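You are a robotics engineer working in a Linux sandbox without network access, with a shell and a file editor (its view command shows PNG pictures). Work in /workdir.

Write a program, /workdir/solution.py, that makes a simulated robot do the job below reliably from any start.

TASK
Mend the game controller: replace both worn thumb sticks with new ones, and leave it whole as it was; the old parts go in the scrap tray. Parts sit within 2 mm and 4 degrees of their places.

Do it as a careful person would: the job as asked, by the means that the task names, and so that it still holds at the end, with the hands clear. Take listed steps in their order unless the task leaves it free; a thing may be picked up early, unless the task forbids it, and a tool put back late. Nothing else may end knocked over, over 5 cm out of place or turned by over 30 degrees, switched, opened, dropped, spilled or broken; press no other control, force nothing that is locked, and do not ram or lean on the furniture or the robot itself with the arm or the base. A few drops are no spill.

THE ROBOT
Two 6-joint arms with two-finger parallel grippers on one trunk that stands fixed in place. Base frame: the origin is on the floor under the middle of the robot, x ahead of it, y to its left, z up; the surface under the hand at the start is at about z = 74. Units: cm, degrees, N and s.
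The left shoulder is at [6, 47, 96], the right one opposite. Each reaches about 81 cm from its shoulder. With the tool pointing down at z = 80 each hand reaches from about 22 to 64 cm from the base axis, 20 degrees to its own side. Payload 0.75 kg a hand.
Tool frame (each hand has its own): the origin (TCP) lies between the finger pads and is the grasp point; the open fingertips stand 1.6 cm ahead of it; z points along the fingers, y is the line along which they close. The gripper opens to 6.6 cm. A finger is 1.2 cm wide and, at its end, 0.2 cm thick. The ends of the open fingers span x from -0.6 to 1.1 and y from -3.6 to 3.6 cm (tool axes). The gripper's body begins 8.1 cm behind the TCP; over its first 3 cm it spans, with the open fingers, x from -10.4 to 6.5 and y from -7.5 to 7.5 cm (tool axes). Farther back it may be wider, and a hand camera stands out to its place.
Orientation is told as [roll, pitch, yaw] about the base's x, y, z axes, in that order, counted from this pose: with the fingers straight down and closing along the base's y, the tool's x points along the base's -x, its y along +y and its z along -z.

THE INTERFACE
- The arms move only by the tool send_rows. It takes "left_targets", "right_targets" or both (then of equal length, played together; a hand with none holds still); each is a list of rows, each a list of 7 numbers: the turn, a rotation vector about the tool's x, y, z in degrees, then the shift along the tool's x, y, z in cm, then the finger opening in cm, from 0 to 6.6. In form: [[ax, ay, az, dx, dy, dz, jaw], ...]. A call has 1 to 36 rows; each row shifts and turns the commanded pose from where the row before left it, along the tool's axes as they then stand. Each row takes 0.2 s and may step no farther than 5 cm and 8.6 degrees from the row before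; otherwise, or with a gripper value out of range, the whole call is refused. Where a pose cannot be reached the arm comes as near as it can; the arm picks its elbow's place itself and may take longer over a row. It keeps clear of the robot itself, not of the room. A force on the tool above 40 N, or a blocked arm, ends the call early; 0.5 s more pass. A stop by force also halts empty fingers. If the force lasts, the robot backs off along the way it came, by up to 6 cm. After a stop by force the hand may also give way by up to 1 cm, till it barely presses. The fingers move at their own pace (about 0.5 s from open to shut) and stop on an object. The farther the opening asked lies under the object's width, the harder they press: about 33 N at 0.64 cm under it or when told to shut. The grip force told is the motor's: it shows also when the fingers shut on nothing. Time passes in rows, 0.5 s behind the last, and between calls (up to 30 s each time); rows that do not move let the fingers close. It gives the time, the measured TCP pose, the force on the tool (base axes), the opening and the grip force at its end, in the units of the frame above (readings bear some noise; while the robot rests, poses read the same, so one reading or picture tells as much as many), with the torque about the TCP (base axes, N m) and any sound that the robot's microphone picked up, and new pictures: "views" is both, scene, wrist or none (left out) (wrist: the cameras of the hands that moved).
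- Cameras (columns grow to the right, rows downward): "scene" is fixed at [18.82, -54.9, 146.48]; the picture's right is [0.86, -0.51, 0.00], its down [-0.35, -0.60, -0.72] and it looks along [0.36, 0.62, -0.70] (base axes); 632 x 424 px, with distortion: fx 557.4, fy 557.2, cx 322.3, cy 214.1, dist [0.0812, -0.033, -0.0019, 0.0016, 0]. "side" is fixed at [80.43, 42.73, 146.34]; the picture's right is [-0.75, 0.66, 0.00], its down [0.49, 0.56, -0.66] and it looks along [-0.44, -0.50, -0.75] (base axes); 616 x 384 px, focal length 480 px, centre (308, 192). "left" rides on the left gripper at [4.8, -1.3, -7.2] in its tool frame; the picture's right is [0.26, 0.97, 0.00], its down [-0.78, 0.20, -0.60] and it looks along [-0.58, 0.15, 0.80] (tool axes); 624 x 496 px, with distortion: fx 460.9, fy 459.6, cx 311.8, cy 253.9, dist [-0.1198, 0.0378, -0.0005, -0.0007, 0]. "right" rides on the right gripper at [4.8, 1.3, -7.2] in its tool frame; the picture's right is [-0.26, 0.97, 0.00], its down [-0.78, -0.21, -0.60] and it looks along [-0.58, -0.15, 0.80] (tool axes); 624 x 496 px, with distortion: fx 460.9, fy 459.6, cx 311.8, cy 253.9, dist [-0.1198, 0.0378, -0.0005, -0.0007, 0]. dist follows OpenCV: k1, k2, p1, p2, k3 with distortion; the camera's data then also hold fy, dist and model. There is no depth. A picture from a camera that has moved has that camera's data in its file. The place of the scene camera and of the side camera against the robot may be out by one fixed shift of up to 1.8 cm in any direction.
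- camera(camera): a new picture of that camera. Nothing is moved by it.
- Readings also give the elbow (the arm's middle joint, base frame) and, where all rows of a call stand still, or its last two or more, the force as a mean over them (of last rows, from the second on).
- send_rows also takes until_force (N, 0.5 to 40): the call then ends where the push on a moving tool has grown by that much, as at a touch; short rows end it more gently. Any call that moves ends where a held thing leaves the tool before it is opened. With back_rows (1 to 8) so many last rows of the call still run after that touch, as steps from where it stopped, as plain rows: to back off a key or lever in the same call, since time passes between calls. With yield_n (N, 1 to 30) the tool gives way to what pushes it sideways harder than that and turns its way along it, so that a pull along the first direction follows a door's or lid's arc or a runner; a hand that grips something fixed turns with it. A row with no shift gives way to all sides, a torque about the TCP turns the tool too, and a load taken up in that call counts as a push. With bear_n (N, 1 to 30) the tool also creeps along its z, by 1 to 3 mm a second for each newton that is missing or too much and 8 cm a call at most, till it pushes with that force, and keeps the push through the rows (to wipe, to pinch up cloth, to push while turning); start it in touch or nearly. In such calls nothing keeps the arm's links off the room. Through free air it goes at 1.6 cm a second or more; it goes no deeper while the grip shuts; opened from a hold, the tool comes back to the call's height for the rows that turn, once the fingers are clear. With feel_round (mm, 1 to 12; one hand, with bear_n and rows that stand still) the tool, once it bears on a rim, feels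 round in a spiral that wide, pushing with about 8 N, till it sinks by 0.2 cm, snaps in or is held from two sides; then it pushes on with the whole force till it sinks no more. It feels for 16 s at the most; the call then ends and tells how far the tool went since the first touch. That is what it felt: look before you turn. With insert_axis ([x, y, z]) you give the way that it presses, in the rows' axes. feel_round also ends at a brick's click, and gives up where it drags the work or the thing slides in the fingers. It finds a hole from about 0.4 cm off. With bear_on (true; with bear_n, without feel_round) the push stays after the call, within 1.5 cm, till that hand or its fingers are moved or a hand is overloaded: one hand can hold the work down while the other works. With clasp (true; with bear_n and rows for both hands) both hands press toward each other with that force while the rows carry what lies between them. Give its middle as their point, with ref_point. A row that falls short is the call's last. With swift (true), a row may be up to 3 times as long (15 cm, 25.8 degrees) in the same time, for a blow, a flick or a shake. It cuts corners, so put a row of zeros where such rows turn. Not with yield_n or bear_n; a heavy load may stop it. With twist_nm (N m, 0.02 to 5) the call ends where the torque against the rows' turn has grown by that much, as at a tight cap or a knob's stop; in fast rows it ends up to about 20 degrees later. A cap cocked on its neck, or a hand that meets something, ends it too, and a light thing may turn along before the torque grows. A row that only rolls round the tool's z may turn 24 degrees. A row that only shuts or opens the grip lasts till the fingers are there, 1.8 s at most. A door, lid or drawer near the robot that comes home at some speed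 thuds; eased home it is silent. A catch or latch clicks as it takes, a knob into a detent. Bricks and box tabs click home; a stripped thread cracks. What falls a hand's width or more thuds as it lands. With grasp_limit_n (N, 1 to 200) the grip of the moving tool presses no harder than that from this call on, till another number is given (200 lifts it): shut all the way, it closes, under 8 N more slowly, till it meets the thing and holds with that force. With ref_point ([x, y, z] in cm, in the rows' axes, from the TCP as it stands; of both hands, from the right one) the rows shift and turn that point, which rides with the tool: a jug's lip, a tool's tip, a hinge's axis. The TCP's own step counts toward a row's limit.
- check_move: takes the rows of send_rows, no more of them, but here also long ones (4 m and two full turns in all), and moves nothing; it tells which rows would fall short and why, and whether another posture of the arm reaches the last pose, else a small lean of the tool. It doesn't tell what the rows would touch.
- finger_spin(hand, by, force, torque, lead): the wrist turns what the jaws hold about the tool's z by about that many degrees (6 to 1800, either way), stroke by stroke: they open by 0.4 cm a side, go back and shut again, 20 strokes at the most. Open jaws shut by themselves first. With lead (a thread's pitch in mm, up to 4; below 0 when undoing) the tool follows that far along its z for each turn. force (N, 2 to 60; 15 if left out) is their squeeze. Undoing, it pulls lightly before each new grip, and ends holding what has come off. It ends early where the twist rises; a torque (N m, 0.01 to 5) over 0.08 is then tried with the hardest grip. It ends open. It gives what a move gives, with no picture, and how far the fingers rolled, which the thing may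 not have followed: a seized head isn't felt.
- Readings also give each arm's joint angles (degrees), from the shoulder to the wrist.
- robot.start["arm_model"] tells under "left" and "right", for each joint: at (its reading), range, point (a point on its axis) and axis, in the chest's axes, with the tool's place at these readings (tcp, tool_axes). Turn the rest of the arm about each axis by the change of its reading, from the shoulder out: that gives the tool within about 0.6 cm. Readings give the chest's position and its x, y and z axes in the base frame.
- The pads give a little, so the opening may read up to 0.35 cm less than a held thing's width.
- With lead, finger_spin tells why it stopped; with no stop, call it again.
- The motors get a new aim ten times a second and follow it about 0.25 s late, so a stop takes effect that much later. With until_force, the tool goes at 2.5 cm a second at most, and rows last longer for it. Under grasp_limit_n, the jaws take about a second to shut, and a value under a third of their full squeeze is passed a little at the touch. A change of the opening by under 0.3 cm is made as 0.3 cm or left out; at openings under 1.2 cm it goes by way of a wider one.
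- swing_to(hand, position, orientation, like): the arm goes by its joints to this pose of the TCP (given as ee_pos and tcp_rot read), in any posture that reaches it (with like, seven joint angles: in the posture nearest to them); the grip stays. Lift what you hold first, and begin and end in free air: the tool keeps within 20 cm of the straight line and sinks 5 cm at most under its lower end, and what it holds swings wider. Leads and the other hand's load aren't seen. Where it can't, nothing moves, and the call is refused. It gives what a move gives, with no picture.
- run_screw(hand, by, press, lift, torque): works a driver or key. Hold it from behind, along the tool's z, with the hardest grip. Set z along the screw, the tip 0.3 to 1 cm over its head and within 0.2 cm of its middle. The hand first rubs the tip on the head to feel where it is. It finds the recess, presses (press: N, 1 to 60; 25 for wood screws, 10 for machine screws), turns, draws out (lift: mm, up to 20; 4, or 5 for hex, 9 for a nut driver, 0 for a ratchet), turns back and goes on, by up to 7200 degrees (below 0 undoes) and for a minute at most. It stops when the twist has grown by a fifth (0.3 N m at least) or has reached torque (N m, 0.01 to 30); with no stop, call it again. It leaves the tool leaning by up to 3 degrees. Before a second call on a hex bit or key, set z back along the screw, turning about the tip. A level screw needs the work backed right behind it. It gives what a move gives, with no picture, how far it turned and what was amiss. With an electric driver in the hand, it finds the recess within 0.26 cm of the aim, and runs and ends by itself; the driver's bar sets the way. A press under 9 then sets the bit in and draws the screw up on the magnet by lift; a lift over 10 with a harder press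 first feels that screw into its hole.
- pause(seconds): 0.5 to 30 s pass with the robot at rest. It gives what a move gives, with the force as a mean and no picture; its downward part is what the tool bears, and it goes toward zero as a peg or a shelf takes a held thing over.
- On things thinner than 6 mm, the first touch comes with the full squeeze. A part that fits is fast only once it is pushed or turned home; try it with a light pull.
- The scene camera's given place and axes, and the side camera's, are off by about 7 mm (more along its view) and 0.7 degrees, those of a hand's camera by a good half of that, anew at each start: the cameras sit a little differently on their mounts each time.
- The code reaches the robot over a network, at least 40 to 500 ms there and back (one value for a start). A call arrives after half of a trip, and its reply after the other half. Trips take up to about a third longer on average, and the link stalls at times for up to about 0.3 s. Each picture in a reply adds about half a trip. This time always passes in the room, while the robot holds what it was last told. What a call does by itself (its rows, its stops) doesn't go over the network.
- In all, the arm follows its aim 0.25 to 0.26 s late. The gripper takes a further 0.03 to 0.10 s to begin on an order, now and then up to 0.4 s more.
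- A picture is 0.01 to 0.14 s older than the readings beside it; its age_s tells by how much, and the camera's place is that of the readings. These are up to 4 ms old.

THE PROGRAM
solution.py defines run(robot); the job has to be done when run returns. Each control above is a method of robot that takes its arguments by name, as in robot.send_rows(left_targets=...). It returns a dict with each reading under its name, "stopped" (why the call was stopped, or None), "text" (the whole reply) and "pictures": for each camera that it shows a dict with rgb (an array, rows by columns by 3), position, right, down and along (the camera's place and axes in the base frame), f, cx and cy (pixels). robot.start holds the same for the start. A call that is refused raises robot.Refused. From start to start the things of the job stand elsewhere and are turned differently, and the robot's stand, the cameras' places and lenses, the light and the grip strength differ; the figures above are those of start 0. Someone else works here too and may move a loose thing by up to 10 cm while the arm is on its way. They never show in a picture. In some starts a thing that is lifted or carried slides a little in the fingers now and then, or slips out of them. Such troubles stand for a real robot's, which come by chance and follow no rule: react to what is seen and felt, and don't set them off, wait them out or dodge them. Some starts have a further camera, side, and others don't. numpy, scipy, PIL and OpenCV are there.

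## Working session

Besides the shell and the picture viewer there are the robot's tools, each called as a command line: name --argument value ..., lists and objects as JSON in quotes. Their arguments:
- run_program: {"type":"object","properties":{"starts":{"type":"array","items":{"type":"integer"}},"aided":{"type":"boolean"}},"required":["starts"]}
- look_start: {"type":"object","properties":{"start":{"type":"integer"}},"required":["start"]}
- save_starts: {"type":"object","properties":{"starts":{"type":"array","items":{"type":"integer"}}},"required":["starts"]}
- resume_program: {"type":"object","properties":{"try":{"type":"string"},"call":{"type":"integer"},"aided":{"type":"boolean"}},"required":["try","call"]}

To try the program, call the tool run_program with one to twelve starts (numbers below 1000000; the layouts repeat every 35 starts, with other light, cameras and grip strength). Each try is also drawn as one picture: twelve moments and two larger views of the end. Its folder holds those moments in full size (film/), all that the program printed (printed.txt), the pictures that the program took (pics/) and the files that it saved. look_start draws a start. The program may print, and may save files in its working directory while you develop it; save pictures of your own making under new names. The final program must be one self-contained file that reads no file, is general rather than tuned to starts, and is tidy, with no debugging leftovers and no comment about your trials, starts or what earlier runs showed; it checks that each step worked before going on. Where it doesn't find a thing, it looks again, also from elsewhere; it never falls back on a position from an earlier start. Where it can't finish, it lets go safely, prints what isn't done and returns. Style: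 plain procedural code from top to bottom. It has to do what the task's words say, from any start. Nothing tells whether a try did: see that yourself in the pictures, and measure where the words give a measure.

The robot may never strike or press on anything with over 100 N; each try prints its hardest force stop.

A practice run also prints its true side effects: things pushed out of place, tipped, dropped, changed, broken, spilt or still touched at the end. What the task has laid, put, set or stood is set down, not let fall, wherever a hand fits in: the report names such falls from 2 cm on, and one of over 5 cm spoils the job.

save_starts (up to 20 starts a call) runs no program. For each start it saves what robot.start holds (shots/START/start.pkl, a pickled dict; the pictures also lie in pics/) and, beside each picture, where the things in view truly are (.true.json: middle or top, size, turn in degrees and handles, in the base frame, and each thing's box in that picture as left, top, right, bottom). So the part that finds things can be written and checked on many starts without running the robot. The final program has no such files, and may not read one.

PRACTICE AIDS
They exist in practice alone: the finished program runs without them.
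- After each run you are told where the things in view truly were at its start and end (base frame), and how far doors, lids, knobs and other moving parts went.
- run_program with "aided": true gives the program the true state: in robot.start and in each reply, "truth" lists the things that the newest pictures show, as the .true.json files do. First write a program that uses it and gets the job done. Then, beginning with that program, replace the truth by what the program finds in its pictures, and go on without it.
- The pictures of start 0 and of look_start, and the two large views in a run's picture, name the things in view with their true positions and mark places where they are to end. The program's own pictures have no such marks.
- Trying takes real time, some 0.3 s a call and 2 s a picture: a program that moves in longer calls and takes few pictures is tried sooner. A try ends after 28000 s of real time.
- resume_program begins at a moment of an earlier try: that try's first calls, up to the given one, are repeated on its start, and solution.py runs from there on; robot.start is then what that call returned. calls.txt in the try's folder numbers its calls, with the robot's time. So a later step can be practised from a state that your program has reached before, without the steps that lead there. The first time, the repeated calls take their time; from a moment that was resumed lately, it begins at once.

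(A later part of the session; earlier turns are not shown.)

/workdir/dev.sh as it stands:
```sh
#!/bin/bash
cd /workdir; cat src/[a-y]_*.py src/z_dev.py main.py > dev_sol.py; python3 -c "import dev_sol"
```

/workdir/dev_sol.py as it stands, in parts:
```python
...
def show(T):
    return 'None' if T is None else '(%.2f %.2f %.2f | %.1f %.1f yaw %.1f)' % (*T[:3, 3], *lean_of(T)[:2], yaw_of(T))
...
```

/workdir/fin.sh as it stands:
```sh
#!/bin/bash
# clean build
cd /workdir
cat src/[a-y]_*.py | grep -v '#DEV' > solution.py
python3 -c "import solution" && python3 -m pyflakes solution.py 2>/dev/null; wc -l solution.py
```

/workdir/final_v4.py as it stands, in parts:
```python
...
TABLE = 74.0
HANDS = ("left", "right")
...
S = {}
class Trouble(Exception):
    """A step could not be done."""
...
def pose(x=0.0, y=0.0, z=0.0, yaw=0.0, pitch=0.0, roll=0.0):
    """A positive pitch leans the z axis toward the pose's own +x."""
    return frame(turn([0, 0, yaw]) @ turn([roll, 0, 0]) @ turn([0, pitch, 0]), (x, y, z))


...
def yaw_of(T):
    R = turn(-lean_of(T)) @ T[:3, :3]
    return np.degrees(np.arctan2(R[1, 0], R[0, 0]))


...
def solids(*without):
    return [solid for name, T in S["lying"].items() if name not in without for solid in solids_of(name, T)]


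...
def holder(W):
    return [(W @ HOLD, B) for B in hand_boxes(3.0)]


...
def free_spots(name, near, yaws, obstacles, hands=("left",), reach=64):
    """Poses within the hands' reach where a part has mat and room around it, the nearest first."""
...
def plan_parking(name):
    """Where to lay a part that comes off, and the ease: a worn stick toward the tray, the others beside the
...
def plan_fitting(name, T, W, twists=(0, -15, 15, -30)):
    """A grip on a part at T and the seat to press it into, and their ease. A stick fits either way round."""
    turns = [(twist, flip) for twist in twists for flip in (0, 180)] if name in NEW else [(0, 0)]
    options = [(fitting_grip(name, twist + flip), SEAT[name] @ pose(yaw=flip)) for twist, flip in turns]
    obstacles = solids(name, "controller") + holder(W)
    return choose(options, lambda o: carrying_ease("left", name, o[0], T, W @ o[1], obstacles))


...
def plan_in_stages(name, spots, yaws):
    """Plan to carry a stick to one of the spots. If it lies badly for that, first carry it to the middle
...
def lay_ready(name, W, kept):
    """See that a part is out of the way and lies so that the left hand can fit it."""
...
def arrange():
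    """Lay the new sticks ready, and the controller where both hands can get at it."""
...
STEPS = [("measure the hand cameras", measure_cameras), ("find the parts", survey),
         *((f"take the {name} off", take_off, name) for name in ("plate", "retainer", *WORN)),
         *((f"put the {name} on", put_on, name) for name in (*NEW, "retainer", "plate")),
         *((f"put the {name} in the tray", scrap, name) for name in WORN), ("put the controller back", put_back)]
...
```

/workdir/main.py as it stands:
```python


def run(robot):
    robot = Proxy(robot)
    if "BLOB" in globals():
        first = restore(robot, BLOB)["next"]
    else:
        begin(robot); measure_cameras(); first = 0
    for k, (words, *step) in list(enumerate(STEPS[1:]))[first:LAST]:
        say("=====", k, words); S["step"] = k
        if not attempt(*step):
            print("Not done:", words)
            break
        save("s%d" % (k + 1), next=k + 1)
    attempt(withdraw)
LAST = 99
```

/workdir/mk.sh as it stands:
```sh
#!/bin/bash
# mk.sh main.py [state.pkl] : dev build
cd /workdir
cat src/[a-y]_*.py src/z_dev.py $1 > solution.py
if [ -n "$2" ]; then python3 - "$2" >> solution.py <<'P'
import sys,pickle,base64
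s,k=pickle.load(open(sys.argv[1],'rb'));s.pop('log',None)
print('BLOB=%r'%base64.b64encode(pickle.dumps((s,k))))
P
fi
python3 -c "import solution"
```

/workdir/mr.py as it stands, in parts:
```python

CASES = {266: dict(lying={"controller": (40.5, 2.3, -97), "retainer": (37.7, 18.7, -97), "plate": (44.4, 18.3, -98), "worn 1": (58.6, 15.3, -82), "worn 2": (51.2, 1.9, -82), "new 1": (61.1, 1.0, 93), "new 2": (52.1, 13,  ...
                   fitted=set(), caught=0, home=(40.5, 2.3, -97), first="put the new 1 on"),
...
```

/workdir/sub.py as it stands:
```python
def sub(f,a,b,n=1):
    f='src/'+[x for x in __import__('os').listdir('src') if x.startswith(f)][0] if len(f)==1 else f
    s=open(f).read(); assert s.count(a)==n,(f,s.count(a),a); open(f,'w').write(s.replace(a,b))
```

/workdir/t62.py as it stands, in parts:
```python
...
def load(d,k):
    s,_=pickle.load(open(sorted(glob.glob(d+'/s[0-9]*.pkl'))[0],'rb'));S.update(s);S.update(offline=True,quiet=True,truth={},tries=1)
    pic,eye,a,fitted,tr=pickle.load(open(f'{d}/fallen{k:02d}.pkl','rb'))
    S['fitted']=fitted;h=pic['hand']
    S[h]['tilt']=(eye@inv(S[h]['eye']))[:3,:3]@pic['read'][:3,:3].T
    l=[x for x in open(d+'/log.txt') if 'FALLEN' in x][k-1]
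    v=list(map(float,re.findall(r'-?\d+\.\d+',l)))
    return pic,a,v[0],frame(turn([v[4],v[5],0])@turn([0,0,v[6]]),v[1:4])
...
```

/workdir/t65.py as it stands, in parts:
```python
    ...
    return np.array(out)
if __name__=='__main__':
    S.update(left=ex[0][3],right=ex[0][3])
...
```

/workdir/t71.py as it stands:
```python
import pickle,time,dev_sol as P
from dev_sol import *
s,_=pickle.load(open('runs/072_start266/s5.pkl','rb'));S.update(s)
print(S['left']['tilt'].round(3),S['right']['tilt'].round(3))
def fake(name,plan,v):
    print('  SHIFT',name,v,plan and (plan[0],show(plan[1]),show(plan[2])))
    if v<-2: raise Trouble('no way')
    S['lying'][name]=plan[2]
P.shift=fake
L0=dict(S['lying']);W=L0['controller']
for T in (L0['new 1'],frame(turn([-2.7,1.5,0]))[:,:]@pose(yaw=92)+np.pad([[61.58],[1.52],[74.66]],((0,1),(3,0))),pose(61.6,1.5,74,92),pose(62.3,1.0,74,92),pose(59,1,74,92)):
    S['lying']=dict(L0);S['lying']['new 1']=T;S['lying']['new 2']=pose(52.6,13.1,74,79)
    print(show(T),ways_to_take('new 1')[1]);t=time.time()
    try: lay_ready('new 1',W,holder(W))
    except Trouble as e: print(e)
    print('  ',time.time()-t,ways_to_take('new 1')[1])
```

```bash
cd /workdir && python3 - <<'E'
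from sub import sub
sub('g','''        for turns in (yaws, yaw_of(start) + np.array([0, 25, -25])):
            middle = free_spots(name, pose(40, 0, TABLE), turns, solids(name), HANDS)
''','''        for turns, reach in (yaws, 64), (yaw_of(start) + np.array([0, 25, -25]), 68):
            middle = free_spots(name, pose(40, 0, TABLE), turns, solids(name), HANDS, reach)
''')
E
./dev.sh; python3 t71.py | sed -n 8,12p; cat > t75.py <<'E'
import pickle,glob,sys,time,copy,numpy as np
import final_v4 as A, dev_sol as B
from multiprocessing import Pool
def plans(M,f):
    s,k=pickle.load(open(f,'rb'));M.S.clear();M.S.update(copy.deepcopy({a:b for a,b in s.items() if a!='log'}));S=M.S;S.setdefault('fallen',set());out=[]
    def fake(name,plan,v):
        if v<-2: raise M.Trouble('no way')
        out.append((name,plan[0],B.show(plan[1]),B.show(plan[2]),round(float(v),1)));S['lying'][name]=plan[2]
    M.shift=fake
    n=int(f.split('/s')[-1][:-4])
    if n+1>=len(M.STEPS): return out
    words,step,*arg=M.STEPS[n+1]
    try:
        if step is M.take_off:
            if not S['holding']: M.arrange();S['holding']=True
            spot,v=M.plan_parking(arg[0]);out.append((B.show(spot),round(float(v),1)))
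        elif step is M.put_on:
            W=S['lying']['controller'];M.lay_ready(arg[0],W,M.holder(W));(g,seat),v=M.plan_fitting(arg[0],S['lying'][arg[0]],W);out.append((B.show(g),round(float(v),1)))
        elif step is M.scrap:
            S['holding']=False;p,v=M.plan_in_stages(arg[0],M.tray_spots,range(0,360,90));out.append((p[0],B.show(p[1]),B.show(p[2]),round(float(v),1)))
    except Exception as e: out.append(repr(e))
    return out
def one(f):
    t=time.time();a=plans(A,f);t1=time.time();b=plans(B,f)
    return f,a,b,t1-t,time.time()-t1
if __name__=='__main__':
    fs=sorted(glob.glob('runs/04[89]*/s[0-9]*.pkl')+glob.glob('runs/05[01]*/s[0-9]*.pkl'))
    with Pool(4) as p: R=p.map(one,fs,1)
    print(len(R),'states',sum(r[3] for r in R),sum(r[4] for r in R),'errors',sum(any(isinstance(x,str) for x in r[2]) for r in R),'empty',sum(not r[2] for r in R))
    for f,a,b,*_ in R:
        if a!=b: print(f,'\n  old',a,'\n  new',b)
E
nproc; time timeout 500 python3 t75.py 2>&1 | cut -c1-420 | head -90
```

```text
  SHIFT new 1 0.5 ('left', '(0.00 0.00 1.10 | -22.0 38.1 yaw 30.0)', '(51.50 13.00 74.00 | -0.0 0.0 yaw 53.0)')
   1.459411859512329 1.4981029981874696
(61.58 1.52 74.66 | -2.7 1.5 yaw 92.0) -0.23729897122946308
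  SHIFT new 1 0.5 ('left', '(0.00 0.00 1.10 | -38.1 22.0 yaw 60.0)', '(38.00 -12.50 74.00 | -0.0 0.0 yaw 92.0)')
  SHIFT new 1 0.7929647337105039 ('left', '(0.00 0.00 1.10 | -0.0 35.0 yaw 0.0)', '(32.00 11.50 74.00 | -0.0 0.0 yaw 83.0)')
2
273 states 457.1428003311157 485.87803411483765 errors 0 empty 44
runs/048_start130/s1.pkl 
  old [('new 1', 'left', '(0.00 0.00 1.10 | -0.0 35.0 yaw 0.0)', '(57.50 16.00 74.00 | -0.0 0.0 yaw 88.0)', 0.5), ('new 2', 'left', '(0.00 0.00 1.10 | -30.3 17.5 yaw 60.0)', '(47.00 29.50 74.00 | -0.0 0.0 yaw -122.0)', 1.2), ('controller', 'left', '(0.00 0.00 0.60 | -0.0 -20.0 yaw 180.0)', '(50.00 11.50 74.00 | -0.0 0.0 yaw -92.0)', 1.0), ('(38.00 22.00 74.00 | -0.0 0.0 yaw -122.0)', 1.1)] 
  new [('new 1', 'left', '(0.00 0.00 1.10 | -0.0 35.0 yaw 0.0)', '(57.50 16.00 74.00 | -0.0 0.0 yaw 88.0)', 0.5), ('new 2', 'left', '(0.00 0.00 1.10 | -30.3 17.5 yaw 60.0)', '(47.00 29.50 74.00 | -0.0 0.0 yaw -122.0)', 1.1), ('controller', 'left', '(0.00 0.00 0.60 | -0.0 -20.0 yaw 180.0)', '(50.00 11.50 74.00 | -0.0 0.0 yaw -92.0)', 1.0), ('(38.00 22.00 74.00 | -0.0 0.0 yaw -122.0)', 1.1)]
runs/048_start130/s10.pkl 
  old [('worn 2', 'left', '(0.00 0.00 0.95 | -0.0 -20.0 yaw 180.0)', '(39.50 -0.50 74.00 | -0.0 0.0 yaw -90.0)', 1.1), ('right', '(0.00 0.00 1.10 | 30.3 -17.5 yaw -120.0)', '(61.31 -18.99 74.66 | -0.0 0.0 yaw -89.5)', 0.0)] 
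  new [('worn 2', 'left', '(0.00 0.00 0.95 | -0.0 -20.0 yaw 180.0)', '(39.50 -0.50 74.00 | -0.0 0.0 yaw -90.0)', 1.3), ('right', '(0.00 0.00 1.10 | 30.3 -17.5 yaw -120.0)', '(61.31 -18.99 74.66 | -0.0 0.0 yaw -89.5)', 0.0)]
runs/048_start132/s1.pkl 
  old [('controller', 'left', '(0.00 0.00 0.60 | -0.0 -20.0 yaw 180.0)', '(41.00 2.50 74.00 | -0.0 0.0 yaw -102.0)', 3.3), ('(51.50 23.50 74.00 | -0.0 0.0 yaw -102.0)', 1.1)] 
  new [('controller', 'left', '(0.00 0.00 0.60 | -0.0 -20.0 yaw 180.0)', '(41.00 2.50 74.00 | -0.0 0.0 yaw -102.0)', 2.6), ('(51.50 23.50 74.00 | -0.0 0.0 yaw -102.0)', 1.1)]
runs/048_start133/s1.pkl 
  old [('controller', 'left', '(0.00 0.00 0.60 | -0.0 0.0 yaw 0.0)', '(39.50 5.50 74.00 | -0.0 0.0 yaw -92.0)', 3.5), ('(36.50 19.00 74.00 | -0.0 0.0 yaw -177.0)', 0.6)] 
  new [('controller', 'left', '(0.00 0.00 0.60 | -0.0 0.0 yaw 0.0)', '(39.50 5.50 74.00 | -0.0 0.0 yaw -92.0)', 2.6), ('(36.50 19.00 74.00 | -0.0 0.0 yaw -177.0)', 0.6)]
runs/048_start134/s1.pkl 
  old [('new 1', 'right', '(0.00 0.00 1.10 | -0.0 35.0 yaw 0.0)', '(38.00 13.00 74.00 | -0.0 0.0 yaw -132.0)', 0.1), ('new 2', 'left', '(0.00 0.00 0.95 | -0.0 20.0 yaw 0.0)', '(51.50 17.50 74.00 | -0.0 0.0 yaw -132.0)', 2.8), ('controller', 'right', '(0.00 0.00 0.60 | -0.0 20.0 yaw 0.0)', '(41.00 -0.50 74.00 | -0.0 0.0 yaw -102.0)', 1.7), ('(29.00 13.00 74.00 | -0.0 0.0 yaw -102.0)', 0.9)] 
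  new [('new 1', 'right', '(0.00 0.00 1.10 | -0.0 35.0 yaw 0.0)', '(38.00 13.00 74.00 | -0.0 0.0 yaw -132.0)', 0.1), ('new 2', 'left', '(0.00 0.00 0.95 | -0.0 20.0 yaw 0.0)', '(51.50 17.50 74.00 | -0.0 0.0 yaw -132.0)', 2.6), ('controller', 'right', '(0.00 0.00 0.60 | -0.0 20.0 yaw 0.0)', '(41.00 -0.50 74.00 | -0.0 0.0 yaw -102.0)', 1.7), ('(29.00 13.00 74.00 | -0.0 0.0 yaw -102.0)', 0.9)]
runs/048_start135/s9.pkl 
  old [('right', '(0.00 0.00 0.95 | 17.3 -10.0 yaw -120.0)', '(46.20 -24.21 74.40 | -0.0 0.0 yaw 179.2)', 0.4)] 
  new [('right', '(0.00 0.00 0.95 | 17.3 -10.0 yaw -120.0)', '(46.20 -24.21 74.40 | -0.0 0.0 yaw 179.2)', 0.6)]
runs/049_start137/s10.pkl 
  old [('right', '(0.00 0.00 0.95 | -20.0 0.0 yaw 90.0)', '(45.74 -25.19 74.54 | -0.0 0.0 yaw 178.3)', 0.3)] 
  new [('right', '(0.00 0.00 0.95 | -20.0 0.0 yaw 90.0)', '(45.74 -25.19 74.54 | -0.0 0.0 yaw 178.3)', 0.2)]
runs/049_start164/s1.pkl 
  old [('new 1', 'left', '(0.00 0.00 1.10 | -0.0 35.0 yaw 0.0)', '(47.00 1.00 74.00 | -0.0 0.0 yaw 78.0)', 0.9), ('controller', 'left', '(0.00 0.00 0.60 | -0.0 -20.0 yaw 180.0)', '(41.00 8.50 74.00 | -0.0 0.0 yaw -102.0)', 2.9), ('(42.50 22.00 74.00 | -0.0 0.0 yaw 173.0)', 1.1)] 
  new [('new 1', 'left', '(0.00 0.00 1.10 | -0.0 35.0 yaw 0.0)', '(47.00 1.00 74.00 | -0.0 0.0 yaw 78.0)', 0.9), ('controller', 'left', '(0.00 0.00 0.60 | -0.0 -20.0 yaw 180.0)', '(41.00 8.50 74.00 | -0.0 0.0 yaw -102.0)', 2.6), ('(42.50 22.00 74.00 | -0.0 0.0 yaw 173.0)', 1.1)]
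runs/051_start200/s10.pkl 
  old [('worn 2', 'left', '(0.00 0.00 0.95 | -17.3 10.0 yaw 60.0)', '(39.50 -0.50 74.00 | -0.0 0.0 yaw 90.0)', 0.6), ('right', '(0.00 0.00 0.95 | -20.0 0.0 yaw 90.0)', '(61.26 -18.95 74.63 | -0.0 0.0 yaw 90.5)', 0.4)] 
  new [('worn 2', 'left', '(0.00 0.00 0.95 | -17.3 10.0 yaw 60.0)', '(39.50 -0.50 74.00 | -0.0 0.0 yaw 90.0)', 0.4), ('right', '(0.00 0.00 0.95 | -20.0 0.0 yaw 90.0)', '(61.26 -18.95 74.63 | -0.0 0.0 yaw 90.5)', 0.4)]
runs/051_start200/s9.pkl 
  old [('worn 1', 'left', '(0.00 0.00 0.95 | -0.0 -20.0 yaw 180.0)', '(39.50 -0.50 74.00 | -0.0 0.0 yaw -90.0)', 0.9), ('right', '(0.00 0.00 0.95 | -0.0 20.0 yaw 0.0)', '(57.08 -14.46 74.40 | -0.0 0.0 yaw -89.9)', 0.3)] 
  new [('worn 1', 'left', '(0.00 0.00 0.95 | -0.0 -20.0 yaw 180.0)', '(39.50 -0.50 74.00 | -0.0 0.0 yaw -90.0)', 1.2), ('right', '(0.00 0.00 0.95 | -0.0 20.0 yaw 0.0)', '(57.08 -14.46 74.40 | -0.0 0.0 yaw -89.9)', 0.3)]
runs/051_start202/s1.pkl 
  old [('controller', 'left', '(0.00 0.00 0.60 | -0.0 -20.0 yaw 180.0)', '(41.00 2.50 74.00 | -0.0 0.0 yaw -102.0)', 3.3), ('(51.50 23.50 74.00 | -0.0 0.0 yaw -102.0)', 1.1)] 
  new [('controller', 'left', '(0.00 0.00 0.60 | -0.0 -20.0 yaw 180.0)', '(41.00 2.50 74.00 | -0.0 0.0 yaw -102.0)', 2.6), ('(51.50 23.50 74.00 | -0.0 0.0 yaw -102.0)', 1.1)]
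runs/051_start202/s10.pkl 
  old [('worn 2', 'left', '(0.00 0.00 0.95 | -0.0 -20.0 yaw 180.0)', '(33.50 -8.00 74.00 | -0.0 0.0 yaw -90.0)', 0.5), ('right', '(0.00 0.00 0.95 | -10.0 -17.3 yaw 150.0)', '(46.93 -15.13 74.14 | -0.0 0.0 yaw 130.7)', 0.4)] 
  new [('worn 2', 'left', '(0.00 0.00 0.95 | -0.0 -20.0 yaw 180.0)', '(33.50 -8.00 74.00 | -0.0 0.0 yaw -90.0)', 0.6), ('right', '(0.00 0.00 0.95 | -10.0 -17.3 yaw 150.0)', '(46.93 -15.13 74.14 | -0.0 0.0 yaw 130.7)', 0.4)]
runs/051_start204/s9.pkl 
  old [('right', '(0.00 0.00 1.10 | -0.0 35.0 yaw 0.0)', '(46.88 -25.19 74.40 | -0.0 0.0 yaw -90.0)', -0.7)] 
  new [('right', '(0.00 0.00 0.95 | 20.0 -0.0 yaw -90.0)', '(46.88 -25.19 74.40 | -0.0 0.0 yaw 180.0)', 0.3)]
runs/051_start207/s9.pkl 
  old [('right', '(0.00 0.00 0.95 | -10.0 17.3 yaw 30.0)', '(41.44 -28.92 74.40 | -0.0 0.0 yaw -0.4)', 0.6)] 
  new [('right', '(0.00 0.00 0.95 | -17.3 10.0 yaw 60.0)', '(41.44 -28.92 74.40 | -0.0 0.0 yaw -135.4)', 0.2)]
runs/051_start210/s1.pkl 
  old [('new 1', 'left', '(0.00 0.00 1.10 | -0.0 35.0 yaw 0.0)', '(53.00 13.00 74.00 | -0.0 0.0 yaw 78.0)', 0.3), ('controller', 'left', '(0.00 0.00 0.60 | -0.0 -20.0 yaw 180.0)', '(41.00 7.00 74.00 | -0.0 0.0 yaw -102.0)', 3.5), ('(41.00 23.50 74.00 | -0.0 0.0 yaw 173.0)', 1.1)] 
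  new [('new 1', 'left', '(0.00 0.00 1.10 | -0.0 35.0 yaw 0.0)', '(53.00 13.00 74.00 | -0.0 0.0 yaw 78.0)', 0.3), ('controller', 'left', '(0.00 0.00 0.60 | -0.0 -20.0 yaw 180.0)', '(41.00 7.00 74.00 | -0.0 0.0 yaw -102.0)', 2.6), ('(41.00 23.50 74.00 | -0.0 0.0 yaw 173.0)', 1.1)]
real	3m58.835s
user	7m23.761s
sys	0m1.093s
```

```bash
cd /workdir && sed -i 's/"new 2": (52.1, 13, 79)/"new 2": (52.6, 13.1, 77)/' mr.py && ./mk.sh mr.py
```

```text
(no output)
```

resume_program --try "071_start266" --call 226 --aided true

```text
start 266: the program ran to its end; ended at 597 s after 126 calls; force stops 0; side effects: none; picture: runs/073_start266/film.png
truly, at the start (base frame, cm): game controller middle [43.7, -0.6, 75.1], turned -147.0 degrees; new thumb stick middle [52.6, 13.1, 75.3], turned -103.0 degrees; new thumb stick middle [57.7, 9.8, 75.3], turned 101.0 degrees; controller faceplate middle [45.0, -2.6, 76.1], turned -147.0 degrees; worn thumb stick middle [46.8, -1.1, 76.6], turned -147.0 degrees; worn thumb stick middle [42.9, -3.6, 76.6], turned -147.0 degrees; scrap top [58.8, -22.0, 74.4], turned -90.0 degrees; scrap tray middle [58.8, -22.0, 75.4], turned -90.0 degrees
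truly, at the end (base frame, cm): game controller middle [40.5, 2.2, 75.1], turned -100.0 degrees; new thumb stick middle [53.1, 18.6, 75.3], turned -100.0 degrees; new thumb stick middle [42.2, -0.4, 76.6], turned 80.0 degrees; stick retainer middle [37.7, 18.7, 74.4], turned -100.0 degrees; controller faceplate middle [45.1, 18.7, 74.6], turned -100.0 degrees; worn thumb stick middle [58.9, 15.3, 75.3], turned -84.0 degrees; worn thumb stick middle [51.3, 2.2, 75.3], turned -84.0 degrees; scrap top [58.8, -22.0, 74.4], turned -90.0 degrees; phone frame middle [42.6, 41.0, 75.4], turned -90.0 degrees; flat battery middle [51.8, 41.0, 75.4], turned -90.0 degrees; large parts rest middle [51.8, 41.0, 74.9], turned -90.0 degrees; cloth tray middle [51.8, -45.0, 75.1], turned -90.0 degrees; phone back shell middle [61.0, 41.0, 75.5], turned -90.0 degrees; scrap tray middle [58.8, -22.0, 75.4], turned -90.0 degrees
```

```bash
cd /workdir; cp final_v4.py solution.py; sed -n '/=====/,$p' runs/073_start266/log.txt | grep -v "miss \[" | cut -c1-200 | awk '/SHIFT new 1/{f=1} f' | head -60; grep -n "SHIFT\|TROUBLE\|FIT\|GRASPED" runs/073_start266/log.txt | cut -c1-220
```

```text
SHIFT new 1 left (0.00 0.00 1.10 | -22.0 38.1 yaw 30.0) (61.10 1.00 74.00 | -0.0 0.0 yaw 93.0) -> (51.50 13.00 74.00 | -0.0 0.0 yaw 53.0) 0.5
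  t=427.9 l (39.89 20.01 98.28 | -0.7 -0.4 yaw -37.3) F [2.2, -0.4, 0.0] jaw 4.35 lag [ 21.47 -19.58 -17.79]
  t=435.8 l (60.94 1.26 80.40 | -36.8 -23.6 yaw 122.7) F [-10.7, 6.8, 2.0] jaw 4.35 lag [ 0.43 -0.83  0.09]
  t=437.0 l (61.08 1.15 80.08 | -36.8 -23.9 yaw 122.6) F [-11.0, 6.4, 2.7] jaw 4.35 lag [ 0.28 -0.72  0.41]
  see#11 l new 149/157 (61.44 1.42 74.58 | -1.6 1.1 yaw 92.2) hand in it (-0.40 0.48 5.48 | -23.3 36.4 yaw 29.6)
  see#12 l new 109/149 (61.53 1.52 74.58 | 0.3 -0.8 yaw -178.0) hand in it (0.39 0.32 5.51 | 37.8 21.9 yaw -59.2)
  t=439.9 l (61.29 1.15 77.98 | -38.9 -22.5 yaw 122.2) F [-11.9, 6.2, 1.7] jaw 4.35 lag [ 0.65 -0.12  0.3 ]
  see#13 l new 126/134 (61.55 1.52 74.64 | -2.5 1.6 yaw 92.1) hand in it (-0.50 0.37 3.31 | -22.2 37.5 yaw 29.0)
  see#14 l new 88/143 (61.64 1.60 74.62 | -0.4 -0.3 yaw -178.0) hand in it (0.35 0.47 3.36 | 39.2 20.8 yaw -59.8)
  t=442.6 l (61.58 1.47 75.79 | -39.8 -22.3 yaw 122.6) F [-11.1, 6.5, 2.8] jaw 4.35 lag [ 0.56 -0.16  0.28]
  t=444.1 l (61.62 1.47 75.74 | -39.8 -22.3 yaw 122.6) F [-11.8, 7.5, 4.3] jaw 1.71 lag [ 0.52 -0.16  0.33]
   GRASPED new 1 1.71 (-0.09 -0.04 1.10 | -22.0 38.4 yaw 29.4)
  see#15 l new 76/82 (61.53 1.47 74.64 | -2.8 1.9 yaw 92.4) hand in it (-0.05 -0.05 1.11 | -22.1 38.3 yaw 28.9)
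   CARRY new 1 [1.8 1.8 2.3 3.3 3.6 3.6 3.6 3.6 3.6 3.6 3.6 3.3]
  t=445.9 l (61.46 1.64 77.16 | -39.3 -21.8 yaw 122.1) F [9.1, -6.0, -6.0] jaw 1.71 lag [ 0.56 -0.48  1.88]
  t=448.9 l (51.85 12.74 79.28 | -44.3 5.0 yaw 81.8) F [10.1, -4.3, -3.8] jaw 1.71 lag [ 0.35 -0.19  1.04]
  see#16 l new 78/83 (51.84 12.82 78.17 | -0.4 -0.4 yaw 53.0) hand in it (-0.06 -0.06 1.11 | -22.2 38.3 yaw 29.0)
  t=451.6 l (51.68 12.85 76.85 | -44.1 5.1 yaw 81.9) F [-7.0, 2.2, 2.6] jaw 1.71 lag [ 0.53 -0.38 -0.05]
  t=452.9 l (51.67 12.85 76.35 | -44.1 5.1 yaw 81.9) F [-7.1, 2.5, 3.6] jaw 1.71 lag [ 0.54 -0.38 -0.05]
  t=454.1 l (51.77 12.75 75.97 | -44.3 5.0 yaw 81.9) F [-7.4, 2.3, 3.5] jaw 1.71 lag [ 0.44 -0.28 -0.16]
  t=455.4 l (51.90 12.65 75.97 | -44.8 4.8 yaw 81.8) F [-7.5, 4.8, 8.4] jaw 1.71 lag [ 0.3  -0.18 -0.66]
  t=456.6 l (51.92 12.64 75.98 | -44.8 4.9 yaw 81.7) F [-6.8, 2.4, 3.6] jaw 1.71 lag [ 0.29 -0.17 -0.17]
  t=458.0 l (51.88 12.76 75.88 | -44.3 5.0 yaw 81.4) F [-5.2, 2.0, 0.6] jaw 3.21 lag [ 0.32 -0.28 -0.07]
  t=459.5 l (52.02 12.60 76.87 | -44.9 4.7 yaw 81.5) F [8.5, -4.2, -4.4] jaw 3.21 lag [ 0.46 -0.34  1.14]
  t=461.7 l (51.94 12.65 80.55 | -44.8 4.8 yaw 81.6) F [8.0, -3.0, -4.5] jaw 3.21 lag [ 0.39 -0.28  1.05]
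  see#17 l new 142/148 (51.76 12.49 74.94 | -1.4 1.0 yaw 52.2) hand in it (0.07 -0.06 5.62 | -23.4 36.7 yaw 29.0)
  see#18 l new 98/143 (51.87 12.49 74.74 | -0.4 -0.7 yaw 142.1) hand in it (-0.04 -0.19 5.81 | 38.4 23.1 yaw -60.2)
WORK (42.85 2.01 74.00 | -0.0 0.0 yaw -97.0) -> (42.85 2.01 74.00 | -0.0 0.0 yaw -97.0) 0.24782617776625093
SHIFT new 2 left (0.00 0.00 0.95 | -20.0 0.0 yaw 90.0) (55.98 9.53 74.29 | -0.0 0.0 yaw 77.1) -> (53.00 19.00 74.29 | -0.0 0.0 yaw 83.0) 0.5
  t=471.5 l (40.58 21.15 98.19 | 0.1 -0.4 yaw -65.3) F [4.4, -3.1, 0.5] jaw 4.41 lag [ 15.42 -12.03 -18.36]
  t=478.7 l (56.08 9.74 79.98 | -4.0 -19.7 yaw 167.7) F [-2.3, 3.5, 2.3] jaw 4.41 lag [-0.08 -0.62 -0.15]
  see#19 l new 136/144 (55.94 9.51 74.26 | -1.5 0.8 yaw 77.0) hand in it (0.09 -0.04 5.72 | -20.5 -2.1 yaw 90.4)
  see#20 l new 107/151 (56.05 9.60 74.24 | 0.3 -1.1 yaw 167.0) hand in it (-0.10 -0.20 5.74 | 0.0 19.1 yaw 0.8)
  t=481.7 l (55.66 9.38 77.13 | -5.8 -18.7 yaw 167.5) F [1.5, -0.8, 2.8] jaw 4.41 lag [ 0.18  0.05 -0.34]
  see#21 l new 147/152 (56.05 9.62 74.25 | -2.0 1.5 yaw 77.1) hand in it (-0.44 0.38 2.86 | -20.5 -0.7 yaw 90.0)
  see#22 l new 84/129 (56.18 9.70 74.28 | -0.4 -1.1 yaw 166.7) hand in it (0.37 0.43 2.86 | 1.2 18.3 yaw 0.8)
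  t=484.4 l (55.86 9.61 75.01 | -6.4 -17.9 yaw 167.9) F [-0.2, 0.8, 1.8] jaw 4.41 lag [ 0.23  0.03 -0.3 ]
  t=487.1 l (55.98 9.69 75.05 | -6.4 -17.8 yaw 167.6) F [-2.3, 1.5, 2.2] jaw 4.41 lag [ 0.23 -0.03 -0.24]
  t=488.6 l (55.92 9.82 75.00 | -6.1 -17.6 yaw 167.6) F [-8.3, 6.3, 2.3] jaw 1.68 lag [ 0.28 -0.15 -0.19]
   GRASPED new 2 1.68 (0.13 0.18 0.75 | -19.5 -0.2 yaw 90.1)
  see#23 l new 83/87 (56.14 9.73 74.26 | -2.2 1.5 yaw 77.1) hand in it (0.01 0.25 0.74 | -19.5 -0.3 yaw 90.1)
   CARRY new 2 [3.3 3.6 3.6 3.6 3.6 3.3 3.3 2.3]
  t=490.7 l (56.03 9.83 78.26 | -6.1 -17.8 yaw 168.2) F [-0.2, 0.3, -4.4] jaw 1.68 lag [ 0.69 -0.93  1.99]
  t=493.0 l (52.66 18.81 77.33 | -2.1 -19.4 yaw 173.6) F [7.0, -6.0, -3.4] jaw 1.65 lag [ 0.47 -0.19  0.9 ]
  see#24 l new 88/91 (53.00 18.72 76.32 | -1.2 0.5 yaw 82.7) hand in it (0.02 0.35 1.00 | -19.9 -1.6 yaw 90.7)
  t=495.1 l (52.62 19.36 75.98 | -0.5 -19.6 yaw 173.9) F [0.2, 0.2, 2.7] jaw 1.65 lag [-0.13 -0.53 -0.4 ]
  t=496.3 l (52.60 19.36 75.43 | -0.5 -19.6 yaw 173.8) F [-0.3, 0.9, 1.7] jaw 1.65 lag [-0.11 -0.53 -0.35]
  t=497.6 l (52.66 19.33 75.22 | -0.6 -19.9 yaw 173.8) F [-2.4, 2.0, 5.0] jaw 1.65 lag [-0.17 -0.5  -0.64]
  t=498.8 l (52.80 19.24 75.18 | -0.8 -20.1 yaw 173.7) F [-6.7, 4.2, 11.2] jaw 1.65 lag [-0.31 -0.41 -1.1 ]
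  t=500.1 l (52.81 19.23 75.18 | -0.8 -20.2 yaw 173.7) F [-4.0, 3.4, 6.1] jaw 1.65 lag [-0.32 -0.4  -0.65]
  t=501.3 l (52.78 19.36 74.95 | -0.5 -20.2 yaw 174.3) F [1.6, 0.4, 2.1] jaw 3.15 lag [-0.29 -0.53 -0.41]
  t=502.9 l (52.86 19.23 75.93 | -0.8 -20.4 yaw 173.9) F [5.3, -3.6, -4.7] jaw 3.15 lag [ 0.18 -0.68  1.03]
  t=505.1 l (53.11 19.06 79.98 | -0.8 -20.5 yaw 173.9) F [-0.5, 1.2, -4.4] jaw 3.15 lag [ 0.57 -0.92  1.44]
  see#25 l new 146/152 (52.99 18.92 74.23 | -1.6 0.8 yaw 82.9) hand in it (-0.01 -0.04 5.75 | -21.1 -3.4 yaw 90.7)
  see#26 l new 90/147 (52.92 19.03 74.12 | 1.0 1.3 yaw 173.3) hand in it (-0.04 -0.14 5.86 | -0.8 21.8 yaw 0.8)
  t=513.6 l (38.70 30.70 94.86 | -6.1 18.5 yaw 14.2) F [7.1, -2.7, 0.3] jaw 6.57 lag [-4.51  3.92  4.9 ]
  t=517.1 l (33.93 34.67 99.78 | -20.7 2.3 yaw 79.1) F [5.7, -1.8, 1.3] jaw 6.57 lag [ 0.26 -0.05 -0.02]
  t=523.6 r (35.15 -3.24 82.65 | 13.6 -39.0 yaw 5.1) F [-2.0, -4.7, 1.9] jaw 5.49 lag [-0.22  0.75 -0.05]
  see#27 r board 267/290 (43.30 1.25 74.05 | 2.1 -0.3 yaw -102.4) hand in it (5.83 -7.01 8.81 | 35.2 19.9 yaw 108.2)
  t=526.0 r (34.68 -4.30 77.75 | 10.0 -40.1 yaw -0.9) F [1.2, 0.3, 2.6] jaw 5.49 lag [-0.56  0.15 -0.61]
29:SHIFT new 2 left (0.00 0.00 0.95 | -20.0 0.0 yaw 90.0) (52.60 13.10 74.00 | -0.0 0.0 yaw 77.0) -> (56.00 10.00 74.00 | -0.0 0.0 yaw 77.0) 0.8926058947087689
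42:   GRASPED new 2 1.68 (-0.05 0.00 0.86 | -20.1 0.1 yaw 90.0)
63:SHIFT new 1 left (0.00 0.00 1.10 | -22.0 38.1 yaw 30.0) (61.10 1.00 74.00 | -0.0 0.0 yaw 93.0) -> (51.50 13.00 74.00 | -0.0 0.0 yaw 53.0) 0.5
77:   GRASPED new 1 1.71 (-0.09 -0.04 1.10 | -22.0 38.4 yaw 29.4)
99:SHIFT new 2 left (0.00 0.00 0.95 | -20.0 0.0 yaw 90.0) (55.98 9.53 74.29 | -0.0 0.0 yaw 77.1) -> (53.00 19.00 74.29 | -0.0 0.0 yaw 83.0) 0.5
114:   GRASPED new 2 1.68 (0.13 0.18 0.75 | -19.5 -0.2 yaw 90.1)
156:FIT new 1 (0.00 0.00 0.95 | -5.2 19.3 yaw 15.0) 1.1163853928418908
170:   GRASPED new 1 1.68 (-0.01 -0.01 0.93 | -5.2 19.5 yaw 15.1)
```

```bash
cd /workdir && ./fin.sh; cp solution.py final_v5.py; cp -r src src_v9; diff final_v4.py final_v5.py; python3 -m pyflakes solution.py 2>&1 | head; grep -n "DEV\|say(\|truth\|pickle\|open(" solution.py | head
```

```text
1772 solution.py
143a144,147
> BODY = [box(-2.4, 3.1, -7.5, 7.5, 9.6, 12.8), box(-6.2, -2.4, -2.4, 2.4, 7.8, 11.3),
>         box(3, 10.8, -2.5, 2.5, 11.5, 16), box(-3, 3.7, -3.3, 3.3, 12.8, 25)]
> 
> 
145,146c149
<     return [box(-2.4, 3.1, -7.5, 7.5, 9.6, 12.8), box(-6.2, -2.4, -2.4, 2.4, 7.8, 11.3),
<             box(3, 10.8, -2.5, 2.5, 11.5, 16), box(-3, 3.7, -3.3, 3.3, 12.8, 25), *finger_boxes(jaw)]
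---
>     return BODY + finger_boxes(jaw)
848a852,855
> def obstacles_for(hand, *without):
>     return solids(*without) + (holder(S["lying"]["controller"]) if S["holding"] and hand == "left" else [])
> 
> 
876c883,884
<     room = clearance(points, STAND + obstacles) - 0.5
---
>     middles = np.array([T[:3, :3] @ (B[0] + B[1]) / 2 + T[:3, 3] for T, B in STAND + obstacles])
>     room = min(clearance(points, STAND + obstacles), clearance(middles, [(G, B) for B in BODY]) - 0.9) - 0.5
933c941
<         return [pose(0, 0, GRIP["new"][0] + 0.15, yaw, pitch) for pitch in (15, 35, -20, -35) for yaw in range(0, 360, 15)]
---
>         return [pose(0, 0, GRIP["new"][0] + 0.15, yaw, pitch) for pitch in (15, 35, -20, -35, 44) for yaw in range(0, 360, 15)]
940c948
<     end = (41 - max(tilt_of(A @ grip), tilt_of(B @ grip))) / 3
---
>     end = (45 - max(tilt_of(A @ grip), tilt_of(B @ grip))) / 1.5
952,955c960,962
< def plan_shift(name, spots, grips=()):
<     """A hand, a grip and one of the spots to carry a lying part to, and their ease."""
<     T, around = S["lying"][name], solids(name)
<     obstacles = {"left": around + (holder(S["lying"]["controller"]) if S["holding"] else []), "right": around}
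---
> def ways_to_take(name, grips=(), without=()):
>     """Hands and grips for a lying part, each with its ease, and the best ease."""
>     T, obstacles = S["lying"][name], {hand: obstacles_for(hand, name, *without) for hand in HANDS}
961a969,975
>     return takes, best
> 
> 
> def plan_shift(name, spots, grips=()):
>     """A hand, a grip and one of the spots to carry a lying part to, and their ease."""
>     T, obstacles = S["lying"][name], {hand: obstacles_for(hand, name) for hand in HANDS}
>     takes, best = ways_to_take(name, grips)
1118c1132
<     obstacles = solids() + (holder(S["lying"]["controller"]) if S["holding"] and hand == "left" else [])
---
>     obstacles = obstacles_for(hand)
1254c1268
<         points = points_of(name, G @ held)
---
>         points = np.r_[points_of(name, G @ held), carry(G, box_points(BODY[:3]))]
1309a1324,1338
> def make_room(name):
>     """If other loose parts keep the hands from this one, lay them out of the way."""
>     _, best = ways_to_take(name)
>     for other in sorted(S["lying"].keys() - {name, "tray", "controller"}):
>         if best > -1 or in_tray(other):
>             continue
>         takes, better = ways_to_take(name, without=[other])
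>         if better > max(best + 0.3, -2):
>             G = S["lying"][name] @ max(takes, key=lambda take: take[2])[1]
>             plan = plan_relaying(other, [(G, B) for B in hand_boxes(4.4)])
>             if plan[1] > -1:
>                 shift(other, *plan)
>                 best = better
> 
> 
1311c1340
<     """Plan to carry a stick to one of the spots. If it lies badly for that, first carry it to the middle
---
>     """Plan to carry a part to one of the spots. If it lies badly for that, first carry it to the middle
1312a1342,1343
>     start = S["lying"][name] = level(S["lying"][name], S["lying"][name][2, 3])
>     make_room(name)
1315,1316c1346,1351
<         middle = free_spots(name, pose(40, 0, TABLE), yaws, solids(name), HANDS)
<         shift(name, *plan_shift(name, (T for T in middle if apart(T, S["lying"][name]) > 3)))
---
>         for turns, reach in (yaws, 64), (yaw_of(start) + np.array([0, 25, -25]), 68):
>             middle = free_spots(name, pose(40, 0, TABLE), turns, solids(name), HANDS, reach)
>             plan = plan_shift(name, (T for T in middle if apart(T, start) > 3))
>             if plan[1] >= -2:
>                 break
>         shift(name, *plan)
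1347,1348c1382,1383
< def plan_relaying(name):
<     """Plan to lay a fallen part on the free mat. A toppled stick is turned 70 degrees toward standing,
---
> def plan_relaying(name, kept=()):
>     """Plan to lay a part on the free mat. A toppled stick is turned 70 degrees toward standing,
1351c1386
<     obstacles = solids(name) + holder(W)
---
>     obstacles = [*solids(name), *holder(W), *kept]
python3.13: No module named pyflakes
```

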